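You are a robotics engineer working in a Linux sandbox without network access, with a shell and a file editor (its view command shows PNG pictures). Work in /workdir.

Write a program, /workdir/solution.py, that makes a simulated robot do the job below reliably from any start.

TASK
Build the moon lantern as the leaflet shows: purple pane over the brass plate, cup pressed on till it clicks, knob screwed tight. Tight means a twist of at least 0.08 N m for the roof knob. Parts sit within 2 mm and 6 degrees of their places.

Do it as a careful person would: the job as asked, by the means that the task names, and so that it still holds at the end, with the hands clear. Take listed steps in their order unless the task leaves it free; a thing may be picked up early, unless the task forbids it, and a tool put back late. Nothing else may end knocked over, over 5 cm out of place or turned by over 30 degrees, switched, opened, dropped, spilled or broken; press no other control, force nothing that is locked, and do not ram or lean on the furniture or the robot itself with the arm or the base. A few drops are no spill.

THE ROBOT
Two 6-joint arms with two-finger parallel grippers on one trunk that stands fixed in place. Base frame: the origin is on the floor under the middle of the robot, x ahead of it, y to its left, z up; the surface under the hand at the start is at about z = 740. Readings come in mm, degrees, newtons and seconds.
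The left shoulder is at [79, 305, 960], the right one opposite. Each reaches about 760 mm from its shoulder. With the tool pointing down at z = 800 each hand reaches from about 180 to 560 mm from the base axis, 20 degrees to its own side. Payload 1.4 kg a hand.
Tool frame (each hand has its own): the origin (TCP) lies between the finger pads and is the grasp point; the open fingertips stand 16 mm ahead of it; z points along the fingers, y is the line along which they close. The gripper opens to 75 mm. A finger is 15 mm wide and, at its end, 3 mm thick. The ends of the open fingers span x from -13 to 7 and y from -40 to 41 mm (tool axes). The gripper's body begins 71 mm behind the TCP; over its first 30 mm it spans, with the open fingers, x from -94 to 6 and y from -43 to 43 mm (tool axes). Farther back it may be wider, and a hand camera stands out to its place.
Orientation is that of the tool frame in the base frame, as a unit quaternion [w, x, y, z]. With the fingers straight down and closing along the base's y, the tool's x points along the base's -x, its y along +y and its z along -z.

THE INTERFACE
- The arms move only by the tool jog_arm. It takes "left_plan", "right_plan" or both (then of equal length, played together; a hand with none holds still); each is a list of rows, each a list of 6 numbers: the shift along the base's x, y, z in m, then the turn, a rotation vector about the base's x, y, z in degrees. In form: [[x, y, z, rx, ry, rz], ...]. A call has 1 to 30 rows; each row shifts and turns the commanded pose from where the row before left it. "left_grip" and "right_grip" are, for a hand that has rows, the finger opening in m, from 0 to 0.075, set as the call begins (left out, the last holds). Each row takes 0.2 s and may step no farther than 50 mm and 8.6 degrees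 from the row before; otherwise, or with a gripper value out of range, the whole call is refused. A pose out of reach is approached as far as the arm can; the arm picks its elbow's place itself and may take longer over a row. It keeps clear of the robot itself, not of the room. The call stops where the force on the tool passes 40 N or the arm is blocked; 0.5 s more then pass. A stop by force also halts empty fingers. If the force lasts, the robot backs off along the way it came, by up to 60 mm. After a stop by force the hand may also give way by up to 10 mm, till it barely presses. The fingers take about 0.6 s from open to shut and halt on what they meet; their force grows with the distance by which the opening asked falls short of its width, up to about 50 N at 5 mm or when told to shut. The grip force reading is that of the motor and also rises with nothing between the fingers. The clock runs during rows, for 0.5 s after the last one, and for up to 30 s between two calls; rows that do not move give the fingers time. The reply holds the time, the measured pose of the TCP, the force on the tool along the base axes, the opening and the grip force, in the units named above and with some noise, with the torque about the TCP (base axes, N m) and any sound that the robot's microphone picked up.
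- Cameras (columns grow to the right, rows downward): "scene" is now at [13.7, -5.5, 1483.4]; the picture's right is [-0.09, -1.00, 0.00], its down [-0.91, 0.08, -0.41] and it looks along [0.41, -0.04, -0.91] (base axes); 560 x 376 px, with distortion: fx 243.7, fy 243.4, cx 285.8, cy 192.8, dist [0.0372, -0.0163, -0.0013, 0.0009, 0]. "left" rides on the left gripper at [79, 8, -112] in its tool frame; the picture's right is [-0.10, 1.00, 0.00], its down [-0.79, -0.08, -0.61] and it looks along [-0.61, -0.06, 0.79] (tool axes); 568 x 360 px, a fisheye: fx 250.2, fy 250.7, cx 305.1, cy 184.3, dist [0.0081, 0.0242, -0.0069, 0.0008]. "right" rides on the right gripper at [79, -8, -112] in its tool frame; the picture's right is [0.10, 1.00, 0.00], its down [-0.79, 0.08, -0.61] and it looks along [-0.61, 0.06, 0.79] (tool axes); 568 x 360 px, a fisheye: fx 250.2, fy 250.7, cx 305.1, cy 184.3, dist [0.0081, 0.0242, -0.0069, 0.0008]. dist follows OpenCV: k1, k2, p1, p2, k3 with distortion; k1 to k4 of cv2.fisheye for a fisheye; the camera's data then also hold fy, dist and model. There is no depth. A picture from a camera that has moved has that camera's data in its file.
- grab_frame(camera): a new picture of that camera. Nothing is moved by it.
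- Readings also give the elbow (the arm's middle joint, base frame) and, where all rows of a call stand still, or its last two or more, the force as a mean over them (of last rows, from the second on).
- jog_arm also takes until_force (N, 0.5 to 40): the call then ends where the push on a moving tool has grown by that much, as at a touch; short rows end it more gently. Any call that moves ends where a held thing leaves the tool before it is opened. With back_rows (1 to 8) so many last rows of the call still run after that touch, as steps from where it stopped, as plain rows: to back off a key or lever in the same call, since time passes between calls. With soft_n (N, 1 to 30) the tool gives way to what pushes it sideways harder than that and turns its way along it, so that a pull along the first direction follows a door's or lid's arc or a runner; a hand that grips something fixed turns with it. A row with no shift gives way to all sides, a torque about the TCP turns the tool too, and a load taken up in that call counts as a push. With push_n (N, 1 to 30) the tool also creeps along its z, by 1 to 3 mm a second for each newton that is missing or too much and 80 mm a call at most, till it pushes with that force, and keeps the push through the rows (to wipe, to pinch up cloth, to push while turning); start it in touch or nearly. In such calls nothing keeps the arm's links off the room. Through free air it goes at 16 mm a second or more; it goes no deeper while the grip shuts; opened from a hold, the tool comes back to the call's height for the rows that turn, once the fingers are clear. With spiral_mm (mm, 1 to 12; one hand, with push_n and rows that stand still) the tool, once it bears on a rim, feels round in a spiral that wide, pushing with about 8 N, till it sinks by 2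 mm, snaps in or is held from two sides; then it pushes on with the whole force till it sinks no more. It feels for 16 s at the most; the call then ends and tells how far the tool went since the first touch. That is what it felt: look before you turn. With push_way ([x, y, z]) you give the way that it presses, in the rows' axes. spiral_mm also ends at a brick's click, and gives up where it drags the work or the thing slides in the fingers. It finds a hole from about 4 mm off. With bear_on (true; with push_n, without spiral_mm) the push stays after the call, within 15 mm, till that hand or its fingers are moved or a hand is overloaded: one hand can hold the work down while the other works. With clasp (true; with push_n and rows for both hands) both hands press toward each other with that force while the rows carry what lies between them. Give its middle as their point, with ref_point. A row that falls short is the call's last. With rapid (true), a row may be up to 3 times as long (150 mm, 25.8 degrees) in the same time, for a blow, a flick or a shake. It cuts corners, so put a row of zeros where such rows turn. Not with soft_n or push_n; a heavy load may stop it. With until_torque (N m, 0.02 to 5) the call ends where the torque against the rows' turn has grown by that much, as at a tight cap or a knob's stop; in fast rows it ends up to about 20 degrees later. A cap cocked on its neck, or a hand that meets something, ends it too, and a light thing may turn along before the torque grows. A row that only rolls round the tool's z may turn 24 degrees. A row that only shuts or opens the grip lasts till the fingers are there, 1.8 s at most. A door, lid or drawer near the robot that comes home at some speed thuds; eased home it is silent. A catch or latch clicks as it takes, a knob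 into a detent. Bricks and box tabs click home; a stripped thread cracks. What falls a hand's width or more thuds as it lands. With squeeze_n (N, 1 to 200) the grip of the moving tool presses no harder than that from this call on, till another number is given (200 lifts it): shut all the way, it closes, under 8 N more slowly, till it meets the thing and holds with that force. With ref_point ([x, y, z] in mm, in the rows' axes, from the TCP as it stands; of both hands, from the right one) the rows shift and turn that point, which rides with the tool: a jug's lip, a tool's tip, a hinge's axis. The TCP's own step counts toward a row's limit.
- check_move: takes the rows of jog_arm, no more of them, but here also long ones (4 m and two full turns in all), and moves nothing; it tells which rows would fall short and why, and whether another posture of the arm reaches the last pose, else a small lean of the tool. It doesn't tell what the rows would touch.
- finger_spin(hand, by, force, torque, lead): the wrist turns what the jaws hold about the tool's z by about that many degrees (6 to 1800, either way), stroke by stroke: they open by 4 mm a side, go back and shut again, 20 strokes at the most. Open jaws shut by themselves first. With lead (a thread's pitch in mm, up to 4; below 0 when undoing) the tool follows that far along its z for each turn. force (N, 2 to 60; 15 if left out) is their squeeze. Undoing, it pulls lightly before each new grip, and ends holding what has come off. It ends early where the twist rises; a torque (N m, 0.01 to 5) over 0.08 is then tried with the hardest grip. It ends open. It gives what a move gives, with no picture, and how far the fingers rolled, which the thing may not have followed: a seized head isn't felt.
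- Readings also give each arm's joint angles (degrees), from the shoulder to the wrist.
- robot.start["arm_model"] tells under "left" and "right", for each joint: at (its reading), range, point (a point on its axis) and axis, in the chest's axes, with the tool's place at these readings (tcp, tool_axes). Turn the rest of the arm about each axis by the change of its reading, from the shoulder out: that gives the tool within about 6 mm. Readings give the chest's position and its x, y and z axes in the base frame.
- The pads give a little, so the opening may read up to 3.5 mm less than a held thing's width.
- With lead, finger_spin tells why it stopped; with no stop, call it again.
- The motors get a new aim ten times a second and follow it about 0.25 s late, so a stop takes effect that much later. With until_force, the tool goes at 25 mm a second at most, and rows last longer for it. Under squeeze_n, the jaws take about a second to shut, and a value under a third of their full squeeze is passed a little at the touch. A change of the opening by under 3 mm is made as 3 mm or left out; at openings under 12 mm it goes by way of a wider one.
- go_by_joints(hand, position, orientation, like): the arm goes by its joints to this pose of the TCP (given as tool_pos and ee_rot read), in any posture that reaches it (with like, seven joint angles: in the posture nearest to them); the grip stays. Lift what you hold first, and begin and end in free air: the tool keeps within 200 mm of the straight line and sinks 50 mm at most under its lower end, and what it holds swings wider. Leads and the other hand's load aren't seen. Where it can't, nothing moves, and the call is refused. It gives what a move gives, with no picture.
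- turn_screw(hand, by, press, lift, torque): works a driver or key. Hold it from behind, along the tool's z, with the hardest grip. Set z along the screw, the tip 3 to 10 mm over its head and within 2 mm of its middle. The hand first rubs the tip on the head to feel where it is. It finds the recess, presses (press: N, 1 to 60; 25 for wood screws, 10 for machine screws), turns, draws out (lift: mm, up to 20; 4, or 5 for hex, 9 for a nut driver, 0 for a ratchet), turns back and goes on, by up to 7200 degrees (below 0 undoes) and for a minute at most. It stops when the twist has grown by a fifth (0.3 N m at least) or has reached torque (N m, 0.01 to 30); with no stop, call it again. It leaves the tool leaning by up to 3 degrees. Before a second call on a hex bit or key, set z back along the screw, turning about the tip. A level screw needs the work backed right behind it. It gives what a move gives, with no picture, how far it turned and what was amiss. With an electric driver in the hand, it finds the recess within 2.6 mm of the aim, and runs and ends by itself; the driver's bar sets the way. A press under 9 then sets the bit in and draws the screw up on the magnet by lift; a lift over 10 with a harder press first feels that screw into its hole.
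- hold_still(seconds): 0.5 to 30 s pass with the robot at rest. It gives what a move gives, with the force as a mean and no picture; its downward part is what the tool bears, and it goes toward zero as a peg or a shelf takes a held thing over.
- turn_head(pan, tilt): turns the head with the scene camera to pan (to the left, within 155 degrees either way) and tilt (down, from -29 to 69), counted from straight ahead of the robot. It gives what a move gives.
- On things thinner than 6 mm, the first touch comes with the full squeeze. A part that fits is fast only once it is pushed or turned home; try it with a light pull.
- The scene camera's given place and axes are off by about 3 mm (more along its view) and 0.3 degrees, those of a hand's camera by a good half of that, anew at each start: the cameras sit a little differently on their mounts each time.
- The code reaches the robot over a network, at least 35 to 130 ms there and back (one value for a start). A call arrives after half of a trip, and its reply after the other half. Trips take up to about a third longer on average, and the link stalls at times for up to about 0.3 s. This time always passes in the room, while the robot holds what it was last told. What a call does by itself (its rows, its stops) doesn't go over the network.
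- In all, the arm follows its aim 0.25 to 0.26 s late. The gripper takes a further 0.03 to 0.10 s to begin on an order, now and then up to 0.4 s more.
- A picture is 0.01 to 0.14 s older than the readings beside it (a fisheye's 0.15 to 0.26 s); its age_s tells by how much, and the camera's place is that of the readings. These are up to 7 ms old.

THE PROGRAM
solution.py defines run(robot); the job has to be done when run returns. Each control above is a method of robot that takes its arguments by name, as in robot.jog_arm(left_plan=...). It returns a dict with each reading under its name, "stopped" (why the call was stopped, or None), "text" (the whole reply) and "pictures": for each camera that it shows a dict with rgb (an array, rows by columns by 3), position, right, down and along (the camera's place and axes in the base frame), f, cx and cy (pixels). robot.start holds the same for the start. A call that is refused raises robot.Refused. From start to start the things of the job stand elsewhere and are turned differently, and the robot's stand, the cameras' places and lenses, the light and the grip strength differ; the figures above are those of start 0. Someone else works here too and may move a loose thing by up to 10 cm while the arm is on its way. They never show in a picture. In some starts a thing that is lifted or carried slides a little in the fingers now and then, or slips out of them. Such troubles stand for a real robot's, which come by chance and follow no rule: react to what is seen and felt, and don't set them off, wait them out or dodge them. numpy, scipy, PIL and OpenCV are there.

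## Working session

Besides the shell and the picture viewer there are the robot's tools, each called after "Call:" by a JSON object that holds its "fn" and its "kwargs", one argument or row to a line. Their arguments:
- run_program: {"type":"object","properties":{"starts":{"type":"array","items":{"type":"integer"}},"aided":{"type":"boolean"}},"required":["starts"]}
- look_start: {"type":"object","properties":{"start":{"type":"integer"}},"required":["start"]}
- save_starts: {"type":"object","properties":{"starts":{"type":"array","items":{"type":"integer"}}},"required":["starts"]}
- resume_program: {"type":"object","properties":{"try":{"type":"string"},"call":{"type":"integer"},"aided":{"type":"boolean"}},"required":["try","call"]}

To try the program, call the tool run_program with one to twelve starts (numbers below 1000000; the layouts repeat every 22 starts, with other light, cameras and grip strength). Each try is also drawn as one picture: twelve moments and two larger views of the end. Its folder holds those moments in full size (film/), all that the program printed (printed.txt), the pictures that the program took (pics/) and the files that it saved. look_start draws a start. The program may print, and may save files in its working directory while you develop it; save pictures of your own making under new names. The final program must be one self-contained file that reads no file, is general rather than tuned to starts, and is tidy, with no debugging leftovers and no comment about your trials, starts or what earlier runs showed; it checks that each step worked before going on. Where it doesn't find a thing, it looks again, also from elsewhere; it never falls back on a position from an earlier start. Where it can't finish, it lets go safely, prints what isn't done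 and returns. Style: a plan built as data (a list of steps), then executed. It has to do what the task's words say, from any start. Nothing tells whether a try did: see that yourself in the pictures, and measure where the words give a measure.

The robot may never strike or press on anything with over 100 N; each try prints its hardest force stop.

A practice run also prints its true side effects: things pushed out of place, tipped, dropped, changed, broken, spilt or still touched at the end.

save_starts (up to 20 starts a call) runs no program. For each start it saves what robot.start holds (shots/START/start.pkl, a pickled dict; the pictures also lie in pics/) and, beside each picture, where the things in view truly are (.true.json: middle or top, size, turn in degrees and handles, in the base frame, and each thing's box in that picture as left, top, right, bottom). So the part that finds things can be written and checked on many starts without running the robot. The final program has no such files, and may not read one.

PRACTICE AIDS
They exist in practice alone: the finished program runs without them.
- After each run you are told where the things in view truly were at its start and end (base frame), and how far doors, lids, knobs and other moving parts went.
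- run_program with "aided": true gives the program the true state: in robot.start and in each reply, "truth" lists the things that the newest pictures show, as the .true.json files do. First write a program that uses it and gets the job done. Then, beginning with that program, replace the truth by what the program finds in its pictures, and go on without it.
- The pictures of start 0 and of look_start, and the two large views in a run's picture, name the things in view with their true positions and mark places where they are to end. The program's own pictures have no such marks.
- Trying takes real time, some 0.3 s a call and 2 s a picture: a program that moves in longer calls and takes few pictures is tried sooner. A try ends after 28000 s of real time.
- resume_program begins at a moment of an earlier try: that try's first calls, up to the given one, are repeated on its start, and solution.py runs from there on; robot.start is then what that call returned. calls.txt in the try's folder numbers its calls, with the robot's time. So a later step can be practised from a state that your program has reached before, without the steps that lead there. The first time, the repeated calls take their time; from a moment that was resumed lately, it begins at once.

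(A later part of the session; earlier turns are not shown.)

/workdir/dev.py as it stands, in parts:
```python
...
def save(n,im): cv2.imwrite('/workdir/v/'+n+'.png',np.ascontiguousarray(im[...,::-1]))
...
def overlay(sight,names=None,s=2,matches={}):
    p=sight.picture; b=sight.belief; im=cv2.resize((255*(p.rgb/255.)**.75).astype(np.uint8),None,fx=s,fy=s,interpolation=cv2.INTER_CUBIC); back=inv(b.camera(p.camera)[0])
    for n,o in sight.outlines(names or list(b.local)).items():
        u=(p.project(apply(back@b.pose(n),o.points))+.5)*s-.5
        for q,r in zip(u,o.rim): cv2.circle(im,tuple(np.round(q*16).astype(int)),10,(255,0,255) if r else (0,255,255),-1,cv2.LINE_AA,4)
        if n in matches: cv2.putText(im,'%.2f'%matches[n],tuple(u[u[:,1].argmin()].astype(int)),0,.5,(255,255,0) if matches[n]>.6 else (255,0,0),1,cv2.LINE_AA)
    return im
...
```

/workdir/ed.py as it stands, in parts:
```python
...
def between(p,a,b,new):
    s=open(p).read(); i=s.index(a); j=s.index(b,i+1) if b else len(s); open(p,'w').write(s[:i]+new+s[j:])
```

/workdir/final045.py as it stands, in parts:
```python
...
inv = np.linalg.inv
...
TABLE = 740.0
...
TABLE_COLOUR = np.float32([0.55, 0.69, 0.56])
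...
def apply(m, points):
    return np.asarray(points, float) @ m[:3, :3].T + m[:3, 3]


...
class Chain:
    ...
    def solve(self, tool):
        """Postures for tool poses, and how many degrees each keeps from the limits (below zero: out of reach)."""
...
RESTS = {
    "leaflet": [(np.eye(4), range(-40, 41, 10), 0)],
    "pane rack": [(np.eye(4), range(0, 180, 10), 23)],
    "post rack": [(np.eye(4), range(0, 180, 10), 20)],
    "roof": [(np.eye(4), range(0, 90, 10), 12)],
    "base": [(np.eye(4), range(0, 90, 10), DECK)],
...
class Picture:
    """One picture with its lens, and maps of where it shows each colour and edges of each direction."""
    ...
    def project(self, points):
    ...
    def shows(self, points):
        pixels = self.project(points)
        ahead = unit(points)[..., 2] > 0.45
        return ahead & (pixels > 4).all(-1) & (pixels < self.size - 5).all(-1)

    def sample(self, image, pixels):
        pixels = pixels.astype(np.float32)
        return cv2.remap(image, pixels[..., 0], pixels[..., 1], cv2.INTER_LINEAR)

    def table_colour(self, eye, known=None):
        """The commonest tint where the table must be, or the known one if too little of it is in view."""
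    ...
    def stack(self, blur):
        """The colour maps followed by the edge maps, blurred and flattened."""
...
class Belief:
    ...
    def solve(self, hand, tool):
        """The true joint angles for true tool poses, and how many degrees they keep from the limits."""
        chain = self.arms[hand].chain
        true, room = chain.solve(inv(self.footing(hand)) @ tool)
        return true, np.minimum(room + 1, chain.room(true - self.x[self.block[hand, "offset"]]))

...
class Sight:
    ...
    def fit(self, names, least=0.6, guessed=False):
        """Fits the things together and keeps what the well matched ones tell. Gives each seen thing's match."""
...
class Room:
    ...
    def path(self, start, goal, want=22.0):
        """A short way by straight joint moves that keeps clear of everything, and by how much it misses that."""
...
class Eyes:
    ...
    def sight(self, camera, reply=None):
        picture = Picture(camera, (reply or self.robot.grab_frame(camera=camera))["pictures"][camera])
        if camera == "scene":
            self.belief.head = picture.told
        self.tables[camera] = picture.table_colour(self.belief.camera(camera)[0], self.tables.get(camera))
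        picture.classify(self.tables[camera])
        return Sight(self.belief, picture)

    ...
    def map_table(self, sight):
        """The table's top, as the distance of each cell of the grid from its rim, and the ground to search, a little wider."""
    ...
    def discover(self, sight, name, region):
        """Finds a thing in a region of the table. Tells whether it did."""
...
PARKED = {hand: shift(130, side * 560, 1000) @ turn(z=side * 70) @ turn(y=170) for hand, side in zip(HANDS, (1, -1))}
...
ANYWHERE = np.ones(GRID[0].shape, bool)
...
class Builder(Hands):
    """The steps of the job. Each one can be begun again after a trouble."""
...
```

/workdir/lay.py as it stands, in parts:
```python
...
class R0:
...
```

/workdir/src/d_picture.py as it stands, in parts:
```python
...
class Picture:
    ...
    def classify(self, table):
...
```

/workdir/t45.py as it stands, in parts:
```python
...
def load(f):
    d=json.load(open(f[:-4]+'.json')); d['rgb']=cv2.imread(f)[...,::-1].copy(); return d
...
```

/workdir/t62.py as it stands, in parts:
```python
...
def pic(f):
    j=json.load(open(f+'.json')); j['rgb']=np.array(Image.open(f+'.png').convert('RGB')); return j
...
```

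```bash
cd /workdir && cat src/c_parts.py; cat t62.py; cat t60.py
```

```text
# ---------------------------------------------------------------- the kit

QUARTERS = [turn(z=90 * k) for k in range(4)]
PANES = ("purple", "orange", "teal", "yellow")
FIXTURES = ("leaflet", "pane rack", "post rack")
DECK, CHIMNEY = 22.0, 56.0  # the heights of the base's top and of the roof's
THREAD, PITCH = 6.0, 1.0
ON_ITS_CONE = 129  # the tilt of the knob when it has rolled onto its pointed end


def block(a, b, low, high, x=0.0, y=0.0):
    return rect(a, b, low, x, y), rect(a, b, high, x, y)


def turned(*profile):
    return [circle(diameter, z, count=32 if profile[0][0] > 15 else 12) for diameter, z in profile]


def base_shape():
    shape = Shape().body(*block(132, 132, 0, DECK), colour="walnut")
    for quarter in QUARTERS:
        shape.outline(apply(quarter, rect(14.4, 14.4, DECK, 45, 45)))
    return shape.body(*turned((6, DECK), (6, 28)), colour="brass")


def post_shape():
    corner = [(10, 10), (2.5, 10), (2.5, 5), (-2.5, 5), (-2.5, 10), (-10, 10)]
    ring = np.array(corner + [(-10, -10)] + [(y, x) for x, y in corner[:0:-1]], float)
    shape = Shape().solid(*block(20, 20, 0, 100), colour="black")
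    shape.outline(*[np.c_[ring, np.full(len(ring), z)] for z in (0, 100)])
    shape.body(*block(13, 13, -12, 0), colour="black")
    return shape.body(*turned((7, 100), (7, 108), (4, 110)), colour="brass")


def crown_shape():
    shape = Shape().outline(*block(120, 120, 0, 12)).outline(*block(60, 60, 0, 12), hole=True)
    for quarter in QUARTERS:
        shape.solid(*[apply(quarter, ring) for ring in block(120, 30, 0, 12, 0, 45)], colour="walnut")
        shape.outline(apply(quarter, circle(7.8, 12, 45, 45)))
    return shape


def roof_shape():
    shape = Shape().body(*block(112, 112, 10, 12.6), rect(32, 32, 35.6), colour="copper")
    shape.body(*block(27.7, 27.7, 35.6, 56), colour="copper").body(*block(59, 59, 0, 10), colour="copper")
    return shape.body(*turned((6, 56), (6, 66.6)), colour="brass")


def knob_shape():
    shape = Shape().body(*turned((22.3, 0), (22.3, 3), (28, 6.3), (28, 20), (20, 25), (4, 30.4)), colour="brass")
    return shape.solid(*turned((4, 30), (1, 35)), colour="brass")


SHAPES = {
    "base": base_shape().done(4),
    "post": post_shape().done(),
    "crown": crown_shape().done(4),
    "roof": roof_shape().done(3),
    "knob": knob_shape().done(),
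    "cup": Shape().body(*turned((44, 0), (44, 20)), colour="brass").done(),
    "candle": Shape().body(*turned((36.5, 0), (36.5, 41)), colour="white")
                     .solid(*turned((4, 41), (9, 51), (1, 62))).done(),
    "post rack": Shape().body(*block(250, 56, 0, 20), colour="beech").done(5),
    "pane rack": Shape().body(*block(104, 216, 0, 23.5), colour="beech").done(5),
    "leaflet": Shape().body(rect(2, 420, 0, -67), rect(2, 420, 272, 67), colour="paper").done(12),
    **{pane: Shape().body(*block(79, 4, 0, 98), colour=pane).done() for pane in PANES},
}
LANTERN = Shape().body(*block(132, 132, 0, 150), rect(30, 30, 190)).done(50)

RACK_OF_POSTS = [shift(60 * i - 90, 0, 20) @ QUARTERS[i % 2] for i in range(4)]
RACK_OF_PANES = [shift(0, 56 * i - 84, 8) for i in range(4)]
POSTS = ("post 1", "post 2", "post 3", "post 4")
PLATE = np.array([[x, -62.5, DECK] for x in range(-24, 25, 4)])

# How a thing may rest on the table: its pose there, the turns to try, and the height at which to lay out a picture.
RESTS = {
    "leaflet": [(np.eye(4), range(-40, 41, 10), 0)],
    "pane rack": [(np.eye(4), range(0, 180, 10), 23)],
    "post rack": [(np.eye(4), range(0, 180, 10), 20)],
    "roof": [(np.eye(4), range(0, 90, 10), 12)],
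    "base": [(np.eye(4), range(0, 90, 10), DECK)],
    "crown": [(np.eye(4), range(0, 90, 10), 12)],
    "cup": [(np.eye(4), [0], 12)],
    "candle": [(np.eye(4), [0], 22)],
    "knob": [(shift(z=14) @ turn(y=90), range(0, 360, 30), 14), (np.eye(4), [0], 14),
             (shift(z=12.5) @ turn(y=ON_ITS_CONE) @ shift(z=-17.5), range(0, 360, 30), 14)],
}
SYMMETRY = {"pane rack": 180, "post rack": 180, "roof": 90, "base": 90, "crown": 90}
PLAY = {  # how far a thing may be from its place in another one
    "post": spread(0.4, 0.4, 0.1, 0.2, 0.2, 1.5), "pane": spread(0.4, 0.3, 0.3, 0.3, 0.2, 0.4),
    "racked pane": spread(1.5, 1, 0.1, 2.5, 0.1, 0.7), "cup": spread(0.3, 0.3, 0.3, 0.3, 0.3, 0),
    "candle": spread(0.6, 0.6, 0.5, 0.3, 0.3, 0), "crown": spread(0.7, 0.7, 0.3, 0.2, 0.2, 0.7),
    "roof": spread(0.5, 0.5, 0.5, 0.2, 0.2, 0.7), "knob": spread(0.3, 0.3, 1, 0.5, 0.5, 0),
}


def spun(place, step):
    return np.array([place @ turn(z=angle) for angle in range(0, 360, step)])


# What each part sits in, and its places there. The base's plate is on its -y side.
SEATS = {
    "cup": ("base", spun(shift(z=DECK), 15)),
    "candle": ("cup", spun(shift(z=9), 15)),
    **{post: ("base", spun(np.eye(4), 90) @ shift(-45, -45, DECK)) for post in POSTS},
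    **{pane: ("base", quarter @ spun(shift(0, -45, DECK), 180)) for pane, quarter in zip(PANES, QUARTERS)},
    "crown": ("base", spun(shift(z=DECK + 100), 90)),
    "roof": ("crown", spun(shift(z=3.7), 90)),
    "knob": ("roof", spun(shift(z=CHIMNEY + THREAD), 15)),
}


class Fit:
    """How a part goes into its place: from what height, how far off its tips may be, and the pushes that bring it home.

    It has surely entered once its tips are at a depth. A tilted part goes in with one tip after the other."""

    def __init__(self, entry, within, forces, tips=((0, 0, 0),), inset=0.0, tilt=0.0, depth=3.0):
        self.entry, self.within, self.forces, self.tips = entry, np.array(within), forces, np.array(tips, float)
        self.inset, self.tilt, self.depth = inset, tilt, depth
        self.targets = self.tips[:, :2] - inset * np.sign(self.tips[:, :2])

    def towards(self, point):
        """The same, tilted so that the tip nearer to the point goes in first."""
        return Fit(self.entry, self.within, self.forces, self.tips, self.inset, np.copysign(self.tilt, point[0]), self.depth)

    def over(self, height):
        """The part's pose, seen from the mouth of its place, when its lowest tip is at a height."""
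        return shift(z=height - apply(turn(y=self.tilt), self.tips)[:, 2].min()) @ turn(y=self.tilt)


FITS = {
    "cup": Fit(6, (1.5, 1.5), (6, 12, 18, 24, 30), depth=0.5),
    "candle": Fit(11, (1.0, 1.0), (3, 3, 5)),
    "post": Fit(12, (0.9, 0.9), (4, 4, 8), [(0, 0, -12)]),
    "pane": Fit(100, (1.3, 0.4), (3, 3, 5), [(-39.5, 0, 0), (39.5, 0, 0)], 1.3, 8.0, depth=4.0),
    "racked pane": Fit(15.5, (1.5, 0.8), (3, 3, 5), [(-39.5, 0, 0), (39.5, 0, 0)]),
    "crown": Fit(10, (1.0, 1.0), (4, 4, 8), [(-45, -45, 0), (45, 45, 0)]),
    "roof": Fit(8.3, (0.8, 0.8), (4, 4, 8), [(-30, -30, 0), (30, 30, 0)]),
    "knob": Fit(4.6, (1.0, 1.0), (2, 2)),
}


def kind(name, parent=None):
    return "racked pane" if parent == "pane rack" else "post" if name in POSTS else "pane" if name in PANES else name


def shape_of(name):
    return SHAPES["post" if name in POSTS else name]


# ---------------------------------------------------------------- the robot's own shapes

def finger_shape(*sides, apart=0.0):
    shape = Shape()
    sections = ((-63, -58, 25), (-50, -51.5, 23.8), (-10.5, -26.9, 7.3), (2, -19, 5.2), (16, -6.9, 2.7))
    for side in sides:
        rings = [rect(6 - back, thick, z, (6 + back) / 2, side * (thick + apart) / 2) for z, back, thick in sections]
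        shape.body(*rings[1:3], colour="black").body(*rings[2:], colour="black").solid(*rings[:2])
    return shape


def palm_shape():
    shape = Shape()
    for x in (-69, -19):
        shape.body(*block(50, 86, -101, -64, x), rect(50, 86, -63, x))
    shape.body(*[circle(76, z, -44, 0, 8) for z in (-200, -150, -101)])
    return shape.body(*block(76, 16, -128, -108, 28)).done(12)


FINGERS = [(side, finger_shape(side).done(6)) for side in (1, -1)]
SHAPES["jaws"] = finger_shape(1, -1, apart=75).done(1.5)
SHAPES["jaws"].sharp[:] = False
PALM = palm_shape()
CAMERA = Shape().body(*block(32, 32, -28, 4)).done(10)
LINK = Shape().body(*block(90, 90, -45, 300)).done(60)
STAND = Shape().body(*block(400, 820, 860, 922, -34)).done(200)
from dev import *
from PIL import Image
def pic(f):
    j=json.load(open(f+'.json')); j['rgb']=np.array(Image.open(f+'.png').convert('RGB')); return j
if __name__=='__main__':
    d='runs/045_start146/pics/'; fs=['000_scene',sorted(glob.glob(d+'*_scene.png'))[1].split('/')[-1][:-4],'000_left','000_right']; ims=[]
    for f in fs:
        p=Picture(f[4:],pic(d+f)); 
        x, y = np.meshgrid(np.arange(340, 700, 6.0), np.arange(-450, 550, 6.0)); pts=apply(inv(p.told),np.stack([x,y,0*x+TABLE],-1)); v=p.sample(p.rgb,p.project(pts))[p.shows(pts)]/255
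        print(f,len(v),np.median(v,0),p.table_colour(p.told)); ims.append(p.rgb[:360,:560])
    save('a',np.vstack([np.hstack(ims[:2]),np.hstack(ims[2:])]))
from dev import *
from multiprocessing import Pool
def one(d):
    try: L=pickle.load(open(d+'/log.pkl','rb')); h,cam=snap(d[5:],4)
    except Exception as e: return d,'-'
    b=h.belief; h.eyes.in_reach=np.logical_or(*[around(arm.chain.origin, 750) for arm in b.arms.values()])
    T=true_poses([t for t in L[3][3]['truth'] if t['name'] not in('grooved post','lantern pane')])
    S=h.eyes.look('scene'); h.eyes.map_table(S); o=[]
    for n in RESTS:
        if not h.eyes.discover(S,n,ANYWHERE): o.append(n+' MISSED')
        elif n in T:
            e=norm((b.middle(n)-apply(T[n],shape_of(n).middle))[:2])
            if e>14: o.append('%s off %d'%(n,e))
            if value_at(h.eyes.table,b.middle(n))<14: o.append('%s rim %d'%(n,value_at(h.eyes.table,b.middle(n))))
    return d,o
print(os.cpu_count())
with Pool(4) as p:
    R=p.map(one,sorted(glob.glob('runs/03[3-9]_*')))
print(len(R),[r for r in R if r[1]])
```

```bash
cd /workdir && python t62.py; cat dev.py; cat raw.py; grep -n "COLOURS\|TABLE_COLOUR" -n src/*.py | head -20; sed -n '/^TABLE_COLOUR/,/^}/p' src/a_geom.py; ls shots
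```

```text
000_scene 10020 [0.59 0.51 0.35] [0.55 0.69 0.56]
005_scene 10020 [0.61 0.52 0.35] [0.55 0.69 0.56]
000_left 9990 [0.51 0.51 0.39] [0.55 0.61 0.47]
000_right 8324 [0.49 0.5  0.37] [0.51 0.56 0.43]
import glob,pickle,sys,time,io,contextlib,json
for f in sorted(glob.glob('/workdir/src/*.py')): exec(compile(open(f).read(),f,'exec'))
_l0,_s0=Eyes.look,Eyes.sight
exec(open('/workdir/devhead.py').read()); Eyes.look,Eyes.sight=_l0,_s0
def note(*a): print(*[np.round(x,1).tolist() if isinstance(x,np.ndarray) else round(x,2) if isinstance(x,float) else x for x in a])
np.set_printoptions(precision=2,suppress=True,linewidth=220)
def save(n,im): cv2.imwrite('/workdir/v/'+n+'.png',np.ascontiguousarray(im[...,::-1]))
def rundir(r): return glob.glob(f'/workdir/runs/{r}*')[0]
def true_poses(truth):
    out={}; posts=[]; panes=[]
    for t in truth:
        n=t['name']; x,y,z=t['centre']; Y=turn(z=t['yaw'])
        if n=='roof knob': out['knob']=shift(x,y,z)@Y@turn(y=t['tilt'])@shift(z=-17.5)
        elif n=='grooved post': posts.append(shift(x,y,z-49)@Y)
        elif n=='lantern pane': panes.append(shift(x,y,z)@Y@turn(x=1)@shift(z=-49))
        elif n.split()[0] in('lantern','battery','candle','pane','post'): out[{'lantern base':'base','battery candle':'candle','lantern crown':'crown','lantern roof':'roof','candle cup':'cup','pane holder':'pane rack','post holder':'post rack'}[n]]=shift(x,y,t['foot_top_z'][0])@Y
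    if len(posts)==4: out.update({f'post {i+1}':p for i,p in enumerate(posts)})
    if len(panes)==4: out.update(zip(('purple','orange','teal','yellow'),panes))
    return out
def q2R(q): return Rotation.from_quat([q[1],q[2],q[3],q[0]]).as_matrix()
def overlay(sight,names=None,s=2,matches={}):
    p=sight.picture; b=sight.belief; im=cv2.resize((255*(p.rgb/255.)**.75).astype(np.uint8),None,fx=s,fy=s,interpolation=cv2.INTER_CUBIC); back=inv(b.camera(p.camera)[0])
    for n,o in sight.outlines(names or list(b.local)).items():
        u=(p.project(apply(back@b.pose(n),o.points))+.5)*s-.5
        for q,r in zip(u,o.rim): cv2.circle(im,tuple(np.round(q*16).astype(int)),10,(255,0,255) if r else (0,255,255),-1,cv2.LINE_AA,4)
        if n in matches: cv2.putText(im,'%.2f'%matches[n],tuple(u[u[:,1].argmin()].astype(int)),0,.5,(255,255,0) if matches[n]>.6 else (255,0,0),1,cv2.LINE_AA)
    return im
class Still:
    def __init__(s,cam,data): s.r={'pictures':{cam:data}}
    def grab_frame(s,camera): return s.r
def snap(r,call,cls=None):
    st,cam,data=pickle.load(open(rundir(r)+'/st/p%03d.pkl'%int(call),'rb')); return revive(cls or globals().get('Builder',Hands),Still(cam,data),pickle.loads(st)),cam
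def marked(r,call): return revive(globals().get('Builder',Hands),None,pickle.load(open(rundir(r)+'/st/m%03d.pkl'%int(call),'rb')))
def upgrade(b):
    # old snapshot -> present state layout
    n=Belief(b.arms)
    if n.block==b.block: return
    old=np.concatenate([np.arange(len(b.x))[s] for k,s in b.block.items() if k in n.block]); new=np.concatenate([np.arange(len(n.x))[n.block[k]] for k in b.block if k in n.block])
    n.x[new]=b.x[old]; n.cov[np.ix_(new,new)]=b.cov[np.ix_(old,old)]; b.x,b.cov,b.block,b.sizes=n.x,n.cov,n.block,n.sizes
_rv=revive
def revive(*a):
    h=_rv(*a); upgrade(h.belief); return h
# raw.py run scale name[:box].. raw pictures of a run
import sys,glob,cv2,numpy as np
sc=float(sys.argv[2]); ims=[]
for a in sys.argv[3:]:
    c,_,box=a.partition(':'); im=cv2.imread(glob.glob('runs/%s*/pics/%03d_*.png'%(sys.argv[1],int(c)))[0]); x0,y0,x1,y1=map(int,box.split(',') if box else (0,0,560,360))
    im=cv2.resize((255*(im[y0:y1,x0:x1]/255.)**.65).astype(np.uint8),None,fx=sc,fy=sc,interpolation=cv2.INTER_CUBIC); cv2.putText(im,c,(3,15),0,.6,(0,255,0),2); ims.append(im)
H,W=max(i.shape[0] for i in ims),max(i.shape[1] for i in ims); ims=[np.pad(i,((0,H-i.shape[0]),(0,W-i.shape[1]),(0,0))) for i in ims]
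n=max(1,min(len(ims),1700//W))
while len(ims)%n: ims.append(ims[0]*0)
cv2.imwrite('v/a.png',np.vstack([np.hstack(ims[i:i+n]) for i in range(0,len(ims),n)]))
src/a_geom.py:26:# Ranges of hue, saturation and brightness, once the picture is balanced so that the table has TABLE_COLOUR.
src/a_geom.py:27:TABLE_COLOUR = np.float32([0.55, 0.69, 0.56])
src/a_geom.py:28:COLOURS = {
src/a_geom.py:176:        self.colours = np.array([list(COLOURS).index(s[3]) if s[3] else -1 for s in self.solids] + [-1])
src/d_picture.py:51:        usual = TABLE_COLOUR if known is None else known
src/d_picture.py:58:        gains = (TABLE_COLOUR / table / 255).astype(np.float32)
src/d_picture.py:63:        self.colour = np.zeros((len(COLOURS) + 1,) + self.rgb.shape[:2], np.float32)
src/d_picture.py:64:        for image, ranges in zip(self.colour, COLOURS.values()):
src/d_picture.py:155:        edge = len(COLOURS) + 1 + np.rint(angle / np.pi * TURNS).astype(int) % TURNS
src/d_picture.py:159:                np.c_[edge, own.T % (len(COLOURS) + 1)], np.c_[0.5 + 0.5 * self.rim, weight.T])
src/e_belief.py:405:        return float(picture.sample(picture.colour[list(COLOURS).index(colour)], pixels[None]).mean()), len(pixels)
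TABLE_COLOUR = np.float32([0.55, 0.69, 0.56])
COLOURS = {
    "table": ((106, 150), (0.11, 0.40), (0.20, 9)),
    "walnut": ((-15, 42), (0.08, 0.56), (0.10, 0.56)),
    "beech": ((32, 66), (0.16, 0.48), (0.32, 9)),
    "copper": ((8, 33), (0.46, 9), (0.15, 9)),
    "brass": ((32, 68), (0.44, 9), (0.12, 9)),
    "white": ((-999, 106), (-1, 0.23), (0.45, 9)),
    "paper": ((-999, 999), (-1, 0.13), (0.50, 9)),
    "black": ((-999, 999), (-1, 0.34), (-1, 0.31)),
    "purple": ((-115, -55), (0.22, 9), (0.12, 9)),
    "orange": ((14, 38), (0.45, 9), (0.25, 9)),
    "teal": ((158, 195), (0.38, 9), (0.15, 9)),
    "yellow": ((40, 66), (0.44, 9), (0.20, 9)),
}
0
1
10
11
12
13
131
14
146
15
16
17
18
19
2
20
200
201
202
203
204
205
206
207
208
209
21
210
211
212
213
214
215
216
217
218
3
4
5
6
7
8
9
```

View /workdir/v/a.png

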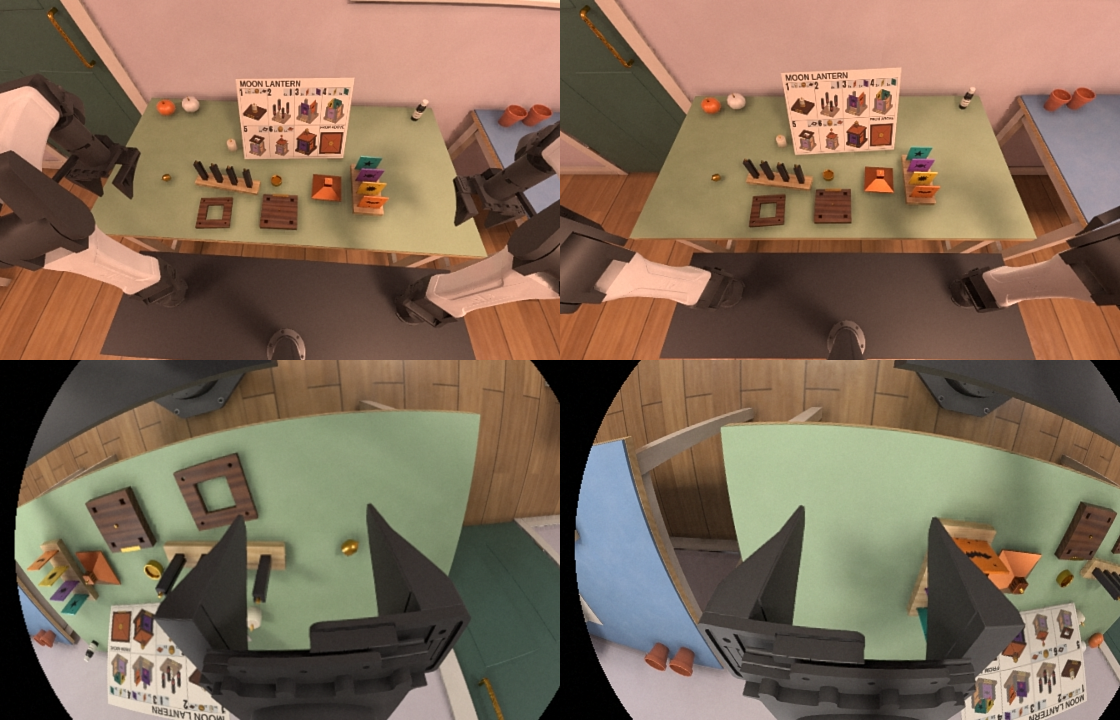

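Call:
{"fn": "save_starts", "kwargs": {
  "starts": [500,501,502,503,504,505,506,507,508,509,510,511,512,513,514,515,516,517,518,519]
}}

```text
shots/500: start.pkl, pics/000_scene.true.json, pics/000_right.true.json, pics/000_left.true.json
shots/501: start.pkl, pics/000_scene.true.json, pics/000_right.true.json, pics/000_left.true.json
shots/502: start.pkl, pics/000_scene.true.json, pics/000_right.true.json, pics/000_left.true.json
shots/503: start.pkl, pics/000_scene.true.json, pics/000_right.true.json, pics/000_left.true.json
shots/504: start.pkl, pics/000_scene.true.json, pics/000_right.true.json, pics/000_left.true.json
shots/505: start.pkl, pics/000_scene.true.json, pics/000_right.true.json, pics/000_left.true.json
shots/506: start.pkl, pics/000_scene.true.json, pics/000_right.true.json, pics/000_left.true.json
shots/507: start.pkl, pics/000_scene.true.json, pics/000_right.true.json, pics/000_left.true.json
shots/508: start.pkl, pics/000_scene.true.json, pics/000_right.true.json, pics/000_left.true.json
shots/509: start.pkl, pics/000_scene.true.json, pics/000_right.true.json, pics/000_left.true.json
shots/510: start.pkl, pics/000_scene.true.json, pics/000_right.true.json, pics/000_left.true.json
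shots/511: start.pkl, pics/000_scene.true.json, pics/000_right.true.json, pics/000_left.true.json
shots/512: start.pkl, pics/000_scene.true.json, pics/000_right.true.json, pics/000_left.true.json
shots/513: start.pkl, pics/000_scene.true.json, pics/000_right.true.json, pics/000_left.true.json
shots/514: start.pkl, pics/000_scene.true.json, pics/000_right.true.json, pics/000_left.true.json
shots/515: start.pkl, pics/000_scene.true.json, pics/000_right.true.json, pics/000_left.true.json
shots/516: start.pkl, pics/000_scene.true.json, pics/000_right.true.json, pics/000_left.true.json
shots/517: start.pkl, pics/000_scene.true.json, pics/000_right.true.json, pics/000_left.true.json
shots/518: start.pkl, pics/000_scene.true.json, pics/000_right.true.json, pics/000_left.true.json
shots/519: start.pkl, pics/000_scene.true.json, pics/000_right.true.json, pics/000_left.true.json
```

```bash
cd /workdir && cat > t63.py <<'E'
from dev import *
from t62 import pic
import re
def samples(p):
    x, y = np.meshgrid(np.arange(340, 700, 6.0), np.arange(-450, 550, 6.0)); pts=apply(inv(p.told),np.stack([x,y,0*x+TABLE],-1))
    return p.sample(p.rgb,p.project(pts))[p.shows(pts)].astype(np.float32)/255
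def mode(values):
    tints=np.log((values[:,::2]+.01)/(values[:,1:2]+.01))
    few=tints[::25]
    alike=np.abs(few[:,None]-tints).max(2)<0.05
    w=alike@values[:,1]
    k=w.argmax()
    far=np.abs(few-few[k]).max(1)>0.1
    return np.median(values[alike[k]],0), w[far].max()/w[k], np.median(values[alike[far][w[far].argmax()]],0)
D={}
for d in sorted(glob.glob('runs/0[2-4]*_start*'))+glob.glob('shots/*'):
    s=int(re.findall(r'(\d+)$',d)[0])
    if os.path.exists(d+'/pics/000_scene.png') and os.path.exists(d+'/pics/000_left.png') and s not in D: D[s]=d
print(len(D)); R={}
for s,d in D.items():
    for c in ('scene','left','right'):
        p=Picture(c,pic(d+'/pics/000_'+c)); v=samples(p); m,second,other=mode(v); old=p.table_colour(p.told)
        R[s,c]=(m,second,old,other,len(v))
pickle.dump((D,R),open('t63.pkl','wb'))
for c in ('scene','left','right'):
    M=np.array([R[s,c][0] for s in D]); L=np.log(M/TABLE_COLOUR); L2=L-L[:,1:2]
    print(c,'r',np.percentile(L2[:,0],[0,2,16,50,84,98,100]),'b',np.percentile(L2[:,2],[0,2,16,50,84,98,100]),'g',np.percentile(L[:,1],[0,2,50,98,100]),'second',np.percentile([R[s,c][1] for s in D],[50,90,98,100]))
    for s in D:
        m,second,old,other,n=R[s,c]; e=np.log(m/old); e-=e[1]
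        if np.abs(e).max()>.04 or second>.8: print('  ',s,m,old,round(second,2),other,n)
E
python t63.py
```

```text
145
scene r [-0.03  0.03  0.07  0.09  0.11  0.14  0.36] b [-0.18 -0.06 -0.05 -0.02 -0.    0.03  0.06] g [-0.4  -0.29 -0.17 -0.03  0.04] second [0.08 0.15 0.3  0.7 ]
   146 [0.6  0.53 0.36] [0.55 0.69 0.56] 0.11 [0.86 0.65 0.52] 10020
left r [0.02 0.03 0.06 0.09 0.12 0.15 0.21] b [-0.08 -0.06 -0.04 -0.01  0.01  0.03  0.06] g [-0.34 -0.28 -0.13  0.08  0.31] second [0.1  0.19 0.25 0.36]
right r [0.02 0.04 0.07 0.1  0.12 0.16 0.21] b [-0.09 -0.08 -0.05 -0.02  0.    0.02  0.04] g [-0.47 -0.34 -0.15  0.02  0.06] second [0.14 0.21 0.35 0.51]
```

```bash
cd /workdir && cat > e15.py <<'E'
from ed import *
between('src/d_picture.py','    def table_colour(self','    def classify(self','''    def table_colour(self, eye, known=None):
        """The table's colour, if enough of it is in view. At first it is the commonest greenish tint where the table must be."""
        x, y = np.meshgrid(np.arange(340, 700, 6.0), np.arange(-450, 550, 6.0))
        points = apply(inv(eye), np.stack([x, y, 0 * x + TABLE], -1))
        values = self.sample(self.rgb, self.project(points))[self.shows(points)].astype(np.float32) / 255
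        if known is None:
            tints = np.log((values[:, ::2] + 0.01) / (values[:, 1:2] + 0.01))
            alike = np.abs(tints[::25, None] - tints).max(2) < 0.05
            known = np.median(values[alike[(alike @ (values @ [-0.5, 1.05, -0.5])).argmax()]], 0)
        ratios = np.log((values + 0.01) / known)
        values = values[(np.abs(ratios - ratios[:, 1:2]).max(1) < 0.09) & (ratios[:, 1] > -0.45)]
        return np.median(values, 0) if len(values) > 1500 else known

''')
E
cat ed.py; python e15.py; sed -n 42,62p src/d_picture.py
cat > t64.py <<'E'
from dev import *
from t62 import pic
D,R=pickle.load(open('t63.pkl','rb'))
for s,d in D.items():
    for c in ('scene','left','right'):
        p=Picture(c,pic(d+'/pics/000_'+c)); m=p.table_colour(p.told); old=R[s,c][2]
        if np.abs(np.log(m/old)).max()>.03: print(s,c,m,old)
E
python t64.py; cat t59.py | head -30
```

```text
def edit(p,*pairs):
    s=open(p).read()
    for a,b in zip(pairs[::2],pairs[1::2]):
        assert s.count(a)==1,(p,s.count(a),a)
        s=s.replace(a,b)
    open(p,'w').write(s)
def between(p,a,b,new):
    s=open(p).read(); i=s.index(a); j=s.index(b,i+1) if b else len(s); open(p,'w').write(s[:i]+new+s[j:])
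        pixels = pixels.astype(np.float32)
        return cv2.remap(image, pixels[..., 0], pixels[..., 1], cv2.INTER_LINEAR)

    def table_colour(self, eye, known=None):
        """The table's colour, if enough of it is in view. At first it is the commonest greenish tint where the table must be."""
        x, y = np.meshgrid(np.arange(340, 700, 6.0), np.arange(-450, 550, 6.0))
        points = apply(inv(eye), np.stack([x, y, 0 * x + TABLE], -1))
        values = self.sample(self.rgb, self.project(points))[self.shows(points)].astype(np.float32) / 255
        if known is None:
            tints = np.log((values[:, ::2] + 0.01) / (values[:, 1:2] + 0.01))
            alike = np.abs(tints[::25, None] - tints).max(2) < 0.05
            known = np.median(values[alike[(alike @ (values @ [-0.5, 1.05, -0.5])).argmax()]], 0)
        ratios = np.log((values + 0.01) / known)
        values = values[(np.abs(ratios - ratios[:, 1:2]).max(1) < 0.09) & (ratios[:, 1] > -0.45)]
        return np.median(values, 0) if len(values) > 1500 else known

    def classify(self, table):
        gains = (TABLE_COLOUR / table / 255).astype(np.float32)
        balanced = self.rgb * gains
        glare = np.clip((self.rgb.min(2, keepdims=True) - np.float32(225)) / 25, 0, 1)
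        hsv = cv2.cvtColor(balanced + glare * (balanced.max(2, keepdims=True) - balanced), cv2.COLOR_RGB2HSV)
46 left [0.57 0.58 0.44] [0.53 0.55 0.42]
103 right [0.4  0.47 0.37] [0.42 0.49 0.39]
135 scene [0.47 0.52 0.4 ] [0.48 0.53 0.41]
146 scene [0.6  0.53 0.36] [0.55 0.69 0.56]
151 right [0.58 0.59 0.44] [0.54 0.56 0.42]
17 left [0.42 0.49 0.38] [0.44 0.5  0.39]
204 left [0.53 0.57 0.44] [0.54 0.58 0.46]
506 right [0.43 0.49 0.38] [0.44 0.51 0.39]
9 right [0.44 0.52 0.41] [0.45 0.53 0.43]
507 right [0.37 0.43 0.35] [0.41 0.47 0.4 ]
201 scene [0.41 0.48 0.38] [0.42 0.49 0.39]
218 scene [0.4  0.46 0.36] [0.42 0.48 0.37]
from lay import *
from PIL import Image
def pic(f):
    j=json.load(open(f+'.json')); j['rgb']=np.array(Image.open(f+'.png').convert('RGB')); return j
st=pickle.load(open('shots/131/start.pkl','rb')); h=Builder(R0(st)); b=h.belief
for a in h.arms.values(): a.q=a.aim=b.solve(a.hand,PARKED[a.hand])[0]
ims=[]
for k,f in enumerate(('005','008','010')):
    S=h.eyes.sight('scene',{'pictures':{'scene':pic('runs/041_start131/pics/%s_scene'%f)}})
    if k==0: h.eyes.map_table(S)
    print(f,{n:h.eyes.discover(S,n,ANYWHERE) for n in RESTS if n not in b.local})
    print('table',value_at(h.eyes.table,np.array([241.,-74])),'knob',b.middle('knob'))
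    print([[p[:2,3].round() for p in g] for g in S.guesses('cup',ANYWHERE&h.eyes.ground)])
    sv=b.copy(); b.put('cup',shift(241,-74,TABLE),spread(6,6,0,0,0,12)); m=S.fit(['cup'],.4,guessed=True); print(m,b.middle('cup'))
    u=S.picture.project(apply(inv(b.camera('scene')[0]),b.middle('cup'))).astype(int)
    ims.append(np.vstack([overlay(S,['cup'],s=6)[6*(u[1]-30):6*(u[1]+30),6*(u[0]-40):6*(u[0]+40)],cv2.resize(np.dstack([S.picture.colour[c] for c in (4,0,1)])[u[1]-30:u[1]+30,u[0]-40:u[0]+40]*255,None,fx=6,fy=6,interpolation=0).astype(np.uint8)])); b.restore(sv)
save('a',np.hstack(ims))
```

```bash
cd /workdir && cat > t65.py <<'E'
from lay import *
from t62 import pic
st=pickle.load(open('shots/146/start.pkl','rb')); h=Builder(R0(st)); b=h.belief
for a in h.arms.values(): a.q=a.aim=b.solve(a.hand,PARKED[a.hand])[0]
S=h.eyes.sight('scene',{'pictures':{'scene':pic('runs/045_start146/pics/005_scene')}})
h.eyes.map_table(S)
print({n:h.eyes.discover(S,n,ANYWHERE) for n in RESTS})
m=S.fit([n for n in b.local if n!='leaflet']); print({k:round(float(v),2) for k,v in m.items()})
im=overlay(S,s=3,matches=m)[200:780,300:1400]
bal=np.clip(S.picture.rgb*(TABLE_COLOUR/h.eyes.tables['scene']),0,255).astype(np.uint8)
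save('a',np.vstack([im,cv2.resize(bal,None,fx=3,fy=3,interpolation=cv2.INTER_CUBIC)[200:780,300:1400]]))
E
python t65.py
```

```text
{'leaflet': True, 'pane rack': True, 'post rack': True, 'roof': True, 'base': True, 'crown': True, 'cup': True, 'candle': True, 'knob': True}
{'pane rack': 0.65, 'purple': 0.94, 'orange': 0.92, 'teal': 0.95, 'yellow': 0.95, 'post rack': 0.78, 'post 1': 0.67, 'post 2': 0.78, 'post 3': 0.6, 'post 4': 0.83, 'roof': 0.92, 'base': 0.85, 'crown': 0.97, 'cup': 0.91, 'candle': 0.77, 'knob': 0.92}
```

View /workdir/v/a.png

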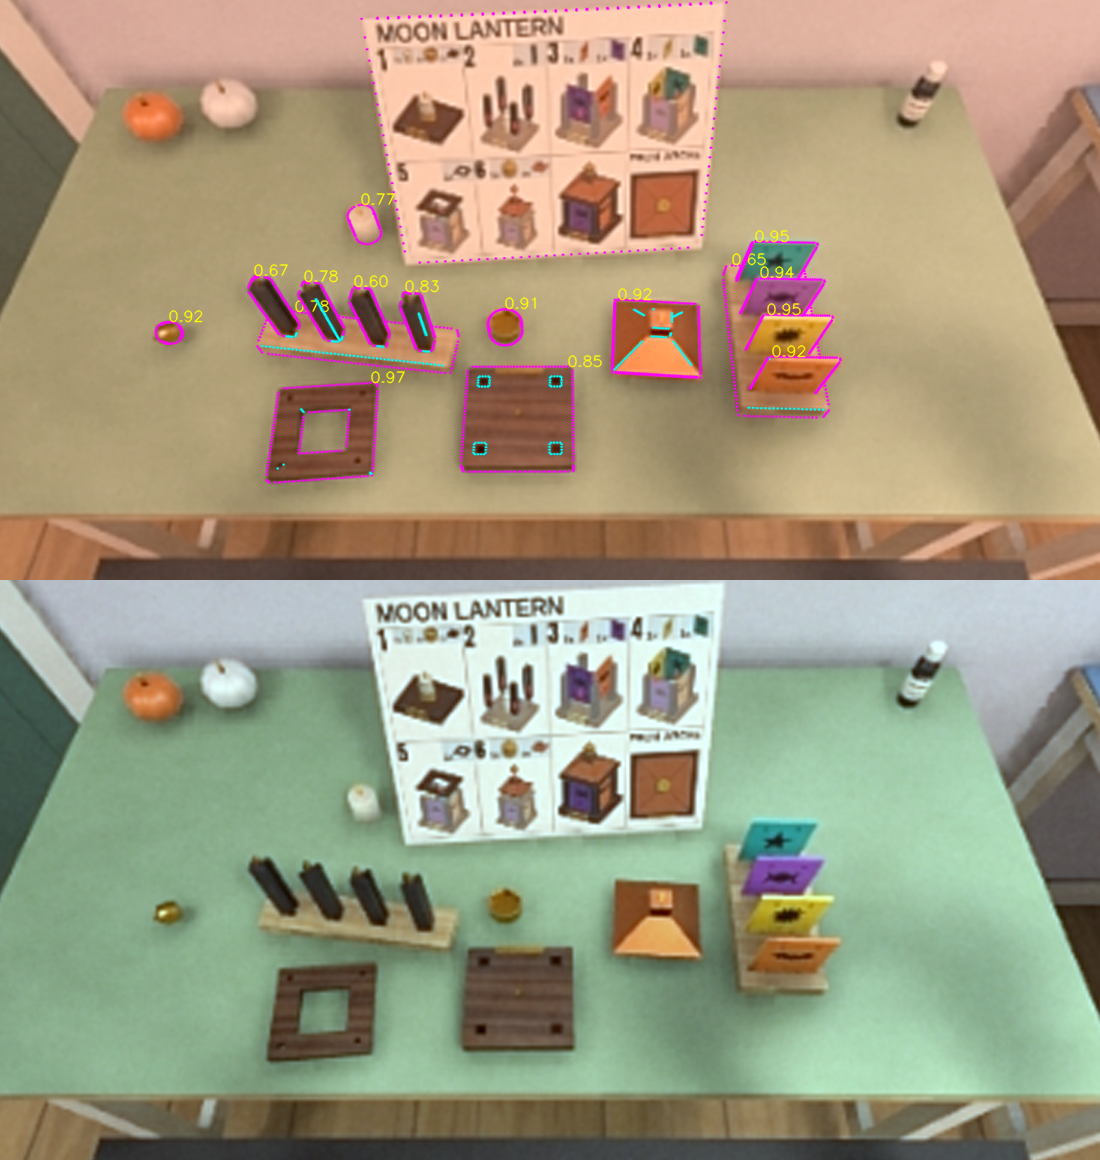

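```bash
cd /workdir && cat runs/045_start148/printed.txt; sed -n 255,300p runs/045_start148/calls.txt | cut -c1-150; ls runs/045_start148/pics | grep png | awk -F_ '$1>=255 && $1<=300' | tr '\n' ' '; python raw.py 045_start148 1 259 262 271 275 278 284
```

```text
Trying to raise post 4 of 4: the post 4 does not go in.
Trying to raise post 4 of 4: the post 4 has not stayed in its place.
Trying to raise post 4 of 4: the post 4 is lost.
Trying to raise post 4 of 4: the post 4 is lost.
Trying to raise post 4 of 4: the post 4 is lost.
Not done: raise post 4 of 4; slide the purple pane in; slide the orange pane in; slide the yellow pane in; slide the teal pane in; put the crown on; put the roof on; put the knob on; screw the knob tight; take the hands away.
255 559.9 s jog_arm
256 563.1 s jog_arm
257 566.6 s jog_arm
258 566.7 s grab_frame
259 569.2 s jog_arm
260 570.8 s jog_arm
261 572.5 s jog_arm
262 574.1 s jog_arm
263 577.5 s jog_arm
264 581.0 s jog_arm
265 581.1 s grab_frame
266 585.7 s jog_arm
267 585.9 s grab_frame
268 588.4 s jog_arm
269 590.1 s jog_arm
270 591.7 s jog_arm
271 593.4 s jog_arm
272 596.8 s jog_arm
273 600.2 s jog_arm
274 600.4 s grab_frame
275 602.9 s jog_arm
276 604.6 s jog_arm
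277 606.2 s jog_arm
278 607.8 s jog_arm
279 611.1 s jog_arm
280 615.1 s jog_arm
281 615.3 s grab_frame
282 618.0 s jog_arm
283 619.6 s jog_arm
284 621.2 s jog_arm
285 622.9 s jog_arm
286 626.1 s jog_arm
287 629.6 s jog_arm
288 629.7 s grab_frame
289 634.4 s jog_arm
290 638.6 s jog_arm
291 642.9 s jog_arm
292 643.0 s grab_frame
293 645.7 s jog_arm
294 647.9 s jog_arm
295 649.5 s jog_arm
296 651.2 s jog_arm
297 652.8 s jog_arm
298 656.1 s jog_arm
299 659.5 s jog_arm
300 659.7 s grab_frame
259_right.png 261_right.png 263_right.png 269_right.png 272_right.png 275_right.png 278_right.png 284_right.png 293_right.png Traceback (most recent call last):
  File "/workdir/raw.py", line 5, in <module>
    c,_,box=a.partition(':'); im=cv2.imread(glob.glob('runs/%s*/pics/%03d_*.png'%(sys.argv[1],int(c)))[0]); x0,y0,x1,y1=map(int,box.split(',') if box else (0,0,560,360))
                                            ~~~~~~~~~~~~~~~~~~~~~~~~~~~~~~~~~~~~~~~~~~~~~~~~~~~~~~~~~~^^^
IndexError: list index out of range
```

```bash
cd /workdir && cat x8.py; cat devhead.py; cat mk.py
```

```text
exec(open('/workdir/xlib.py').read())
def main(robot):
    h=CUR[0]=Builder(robot); undone=carry_out(h,PLAN); print('undone',len(undone))


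# ---- dev
import pickle, time
LOG = []; SHORT = []
def note(*a):
    with open("notes.txt", "a") as f: print("[%d]" % CALLS[0], *[str(np.round(x, 1).tolist()).replace(" ", "") if isinstance(x, np.ndarray) else round(x, 2) if isinstance(x, float) else x for x in a], file=f)
CALLS = [0]
class Rec:
    def __init__(s, r): s.r = r; s.start = r.start; s.Refused = r.Refused
    def __getattr__(s, n):
        def call(**kw):
            r = getattr(s.r, n)(**kw); CALLS[0] += 1
            LOG.append((CALLS[0], n, kw, {k: v for k, v in r.items() if k != "pictures"}))
            odd = [l for l in r["text"].split("\n") if not l.startswith(("left_", "right_", "chest", "head pan", "time_s", "left joints", "right joints", "stops so far"))]
            if odd and n != "grab_frame": note("   >>", n, odd)
            return r
        return call
def state(h):
    b = h.belief
    return dict(b={k: v for k, v in b.__dict__.items() if k != "arms"}, e={k: v for k, v in h.eyes.__dict__.items() if k not in ("robot", "belief")},
                a={n: {k: (v.__dict__ if k == "chain" else v) for k, v in a.__dict__.items() if k not in ("robot", "belief", "reply")} for n, a in h.arms.items()},
                h={k: v for k, v in h.__dict__.items() if k not in ("robot", "arms", "belief", "eyes")}, calls=CALLS[0])
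def revive(cls, robot, st):
    h = cls.__new__(cls); h.robot = robot; h.arms = {}; h.__dict__.update(st["h"])
    h.belief = Belief.__new__(Belief); h.belief.__dict__.update(st["b"], arms=h.arms)
    h.eyes = Eyes.__new__(Eyes); h.eyes.__dict__.update(st["e"], robot=robot, belief=h.belief)
    for n, d in st["a"].items():
        a = h.arms[n] = Arm.__new__(Arm); a.__dict__.update(d, robot=robot, belief=h.belief); a.chain = Chain.__new__(Chain); a.chain.__dict__.update(d["chain"])
    CALLS[0] = st["calls"]
    return h
CUR = [None]
def mark(tag):
    os.makedirs("st", exist_ok=True); pickle.dump(state(CUR[0]), open("st/m%03d.pkl" % CALLS[0], "wb")); note("==== MARK", tag, "cpu %d" % time.process_time())
_sight = Eyes.sight
def _s(self, camera, reply=None):
    if reply: return _sight(self, camera, reply)
    st = pickle.dumps(state(CUR[0])) if CUR[0] else None
    s = _sight(self, camera); p = s.picture
    if st:
        os.makedirs("st", exist_ok=True)
        pickle.dump((st, camera, dict(rgb=p.rgb, f=p.focal[0], fy=p.focal[1], cx=p.centre[0], cy=p.centre[1], dist=p.lens, model="fisheye" if p.fisheye else "", right=p.told[:3, 0], down=p.told[:3, 1], along=p.told[:3, 2], position=p.told[:3, 3])), open("st/p%03d.pkl" % CALLS[0], "wb"))
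    return s
Eyes.sight = _s
_look = Eyes.look
def _l(self, *a, **k):
    s = _look(self, *a, **k); low = " ".join("%s %.2f(%.1f)" % (n, v, s.seen[n].share) for n, v in s.matches.items() if v < 0.45 and s.seen[n].share > .25)
    if low: note("     low:", low)
    return s
Eyes.look = _l
def truths(reply,place,r=75):
    return ' '.join('%s(%s/%d/%d)'%(t['name'].split()[-1][:4],','.join('%d'%v for v in t['centre']),t['yaw'],t['tilt']) for t in reply.get('truth',[]) if norm(np.array(t['centre'][:2])-place[:2,3])<r and t['name'] not in('battery candle','candle cup') and (t['tilt'] or t['name']!='grooved post'))
import glob,sys,re
src=''.join(open(f).read() for f in sorted(glob.glob('/workdir/src/*.py')))
if sys.argv[1]=='final': out=re.sub(r'.*#D\n','',src)
else: out=src+open('/workdir/devhead.py').read()+open(sys.argv[1]).read()
compile(out,'solution.py','exec'); open('/workdir/solution.py','w').write(out); print(len(out.split('\n')),'lines')
```

```bash
cd /workdir && python raw.py 045_start148 1 261 263 269 272 275 278 284 293 302 2>&1 | tail -1; ls runs/045_start148/pics | grep png | awk -F_ '$1>=300' | tr '\n' ' '; cat xlib.py
```

```text
IndexError: list index out of range
301_right.png 309_right.png 311_right.png 319_right.png 326_right.png 333_right.png 338_right.png 346_right.png 352_right.png 359_right.png 362_right.png 371_right.png 373_right.png 380_right.png 385_right.png 393_right.png 401_right.png 410_right.png 413_right.png 424_scene.png 426_scene.png 428_right.png 430_right.png 437_right.png 440_right.png 449_right.png 455_right.png 457_right.png 464_right.png 468_right.png 476_right.png 478_right.png 480_right.png 484_scene.png 486_left.png 488_left.png 492_scene.png 494_left.png 496_left.png 500_scene.png 502_left.png 504_left.png import traceback
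def run(robot):
    try: main(Rec(robot))
    except Exception: note(traceback.format_exc()); print(traceback.format_exc()[-600:])
    finally: pickle.dump(LOG,open('log.pkl','wb')); pickle.dump(SHORT,open('short.pkl','wb'))
def survey(h):
    for hand in HANDS: h.park(hand)
    h.robot.turn_head(pan=0,tilt=62); s=h.eyes.sight('scene'); h.eyes.map_table(s)
    for n in RESTS: h.eyes.discover(s,n)
    for hand,side in zip(HANDS,(1,-1)):
        for tool in (shift(330,side*380,970)@turn(z=side*15)@turn(y=175),shift(360,side*110,960)@turn(z=-side*25)@turn(y=168)):
            h.travel(hand,tool,want=40); h.eyes.look(hand)
    mark('survey')
def fetch(h,name,parent,offsets,hands=HANDS):
    b=h.belief; g=GRIPS[kind(name)]; offsets=np.array(offsets)
    cost,hand,grasp,k=best_transfer(b,name,b.pose(parent)@offsets,g.entry,hands=hands); note('plan',name,cost,hand,k,'lean',180-tilt_of(grasp),grasp[:3,3])
    h.pick(name,hand,grasp); h.lift(name,g.lift); off=offsets[k]
    h.travel(hand,h.tool_for(name,shift(z=g.entry+22)@b.pose(parent)@off)); h.look(hand); note('  hover',h.miss(name,b.pose(parent)@off))
    return hand,off
def down(h,name,parent,off,heights,**kw):
    b=h.belief; hand=b.holder[name]; a=h.arms[hand]
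    for z in heights:
        h.glide(hand,h.tool_for(name,shift(z=z)@b.pose(parent)@off),free=False,**kw); pre=h.miss(name,b.pose(parent)@off)
        b.loosen(name,spread(.5,0,.5,.3,.7,.3)); b.loosen(b.root(parent),spread(1,1,0,0,0,.5)); h.look(hand)
        note('  down',z,pre,h.miss(name,b.pose(parent)@off),'lag',np.degrees(a.aim-a.q),'F',np.array(a.reply[hand+'_contact_force']))
SPIN=[turn(z=a) for a in ROUND]
def stat(h,name,P,tag):
    b=h.belief; hand=b.holder[name]; a=h.arms[hand]; note('  '+tag,h.miss(name,P),'lag',np.degrees(a.aim-a.q),'F',np.array(a.reply[hand+'_contact_force']))
def relook(h,name,parent):
    b=h.belief; b.arm_touched(b.holder[name]); b.loosen(name,spread(.3,0,.3,.3,.5,.3)); b.loosen(b.root(parent),spread(1,1,0,0,0,.5)); h.look(b.holder[name])
def put_in(h,name,parent,off,within,forces,tries=4,bias=np.eye(4)):
    b=h.belief; hand=b.holder[name]; a=h.arms[hand]; g=GRIPS[kind(name)]; P=lambda:b.pose(parent)@off; M=lambda:shift(z=g.entry)@P()
    for t in range(tries):
        h.line_up(name,lambda:M()@bias,within); c=h.crossing(name,M())[0]; d=h.dip(name,M(),6); stat(h,name,M(),'DIP %s -> %.1f'%(c.round(1).tolist(),d))
        if d>3: break
        relook(h,name,parent); stat(h,name,M(),'seen')
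    else: raise Trouble('no entry')
    z=g.entry-6
    while z>4:
        z=max(z-25,0); h.glide(hand,h.tool_for(name,shift(z=z)@P()),free=False,pace=.12); stat(h,name,P(),'down %d'%z)
    for f in forces:
        r=a.press(f,P()[:3,3]); stat(h,name,P(),'press %d'%f)
        if 'snap' in r['text']: break
    relook(h,name,parent); stat(h,name,P(),'seen')
    h.let_go(name,parent,off); note('  after',untwist(inv(P())@b.pose(name))*[1,1,1,57,57,57]); mark(name+' done')
def truth(h,*words):
    t=h.robot.grab_frame(camera='scene').get('truth',[]); note('TRUTH',[(x['name'],x['centre'],x['yaw'],x['tilt']) for x in t if any(w in x['name'] for w in words)])

def resume(robot,run,call):
    import glob
    d=glob.glob(f'/workdir/runs/{run}*')[0]; f=d+'/st/m%03d.pkl'%call
    st=pickle.load(open(f,'rb')) if os.path.exists(f) else pickle.loads(pickle.load(open(d+'/st/p%03d.pkl'%(call+1),'rb'))[0])
    h=CUR[0]=revive(globals().get('Builder',Hands),robot,st); CALLS[0]=call
    for a in h.arms.values(): a.reply=robot.start; a.__dict__.pop('lag',0); a.__dict__.setdefault('friction',np.ones(6))
    b=h.belief
    if 'seat' not in b.__dict__: b.seat={n:(inv(b.pose(p))@b.pose(n),PLAY[kind(n)]) for n,p in b.parent.items()}
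    return h,h.belief
def tr(reply,*names):
    return ' '.join('%s/%d/%d'%(','.join('%d'%v for v in t['centre']),t['yaw'],t['tilt']) for t in reply.get('truth',[]) if any(n in t['name'] for n in names) and t['centre'][1]>-200)
def do(h,name,parent,offsets,hands=HANDS):
    b=h.belief; g=GRIPS[kind(name)]; offsets=np.array(offsets)
    cost,hand,grasp,k=best_transfer(b,name,b.pose(parent)@offsets); note('PLAN',name,cost,hand,k)
    note('lean',180-tilt_of(grasp),grasp[:3,3])
    h.pick(name,hand,grasp); h.lift(name,g.lift); mark('lifted'); h.insert(name,parent,offsets[k]); mark(name+' done'); return k
```

```bash
cd /workdir && python raw.py 045_start148 1 261 263 269 272 275 278 284 293 301
```

```text
(no output)
```

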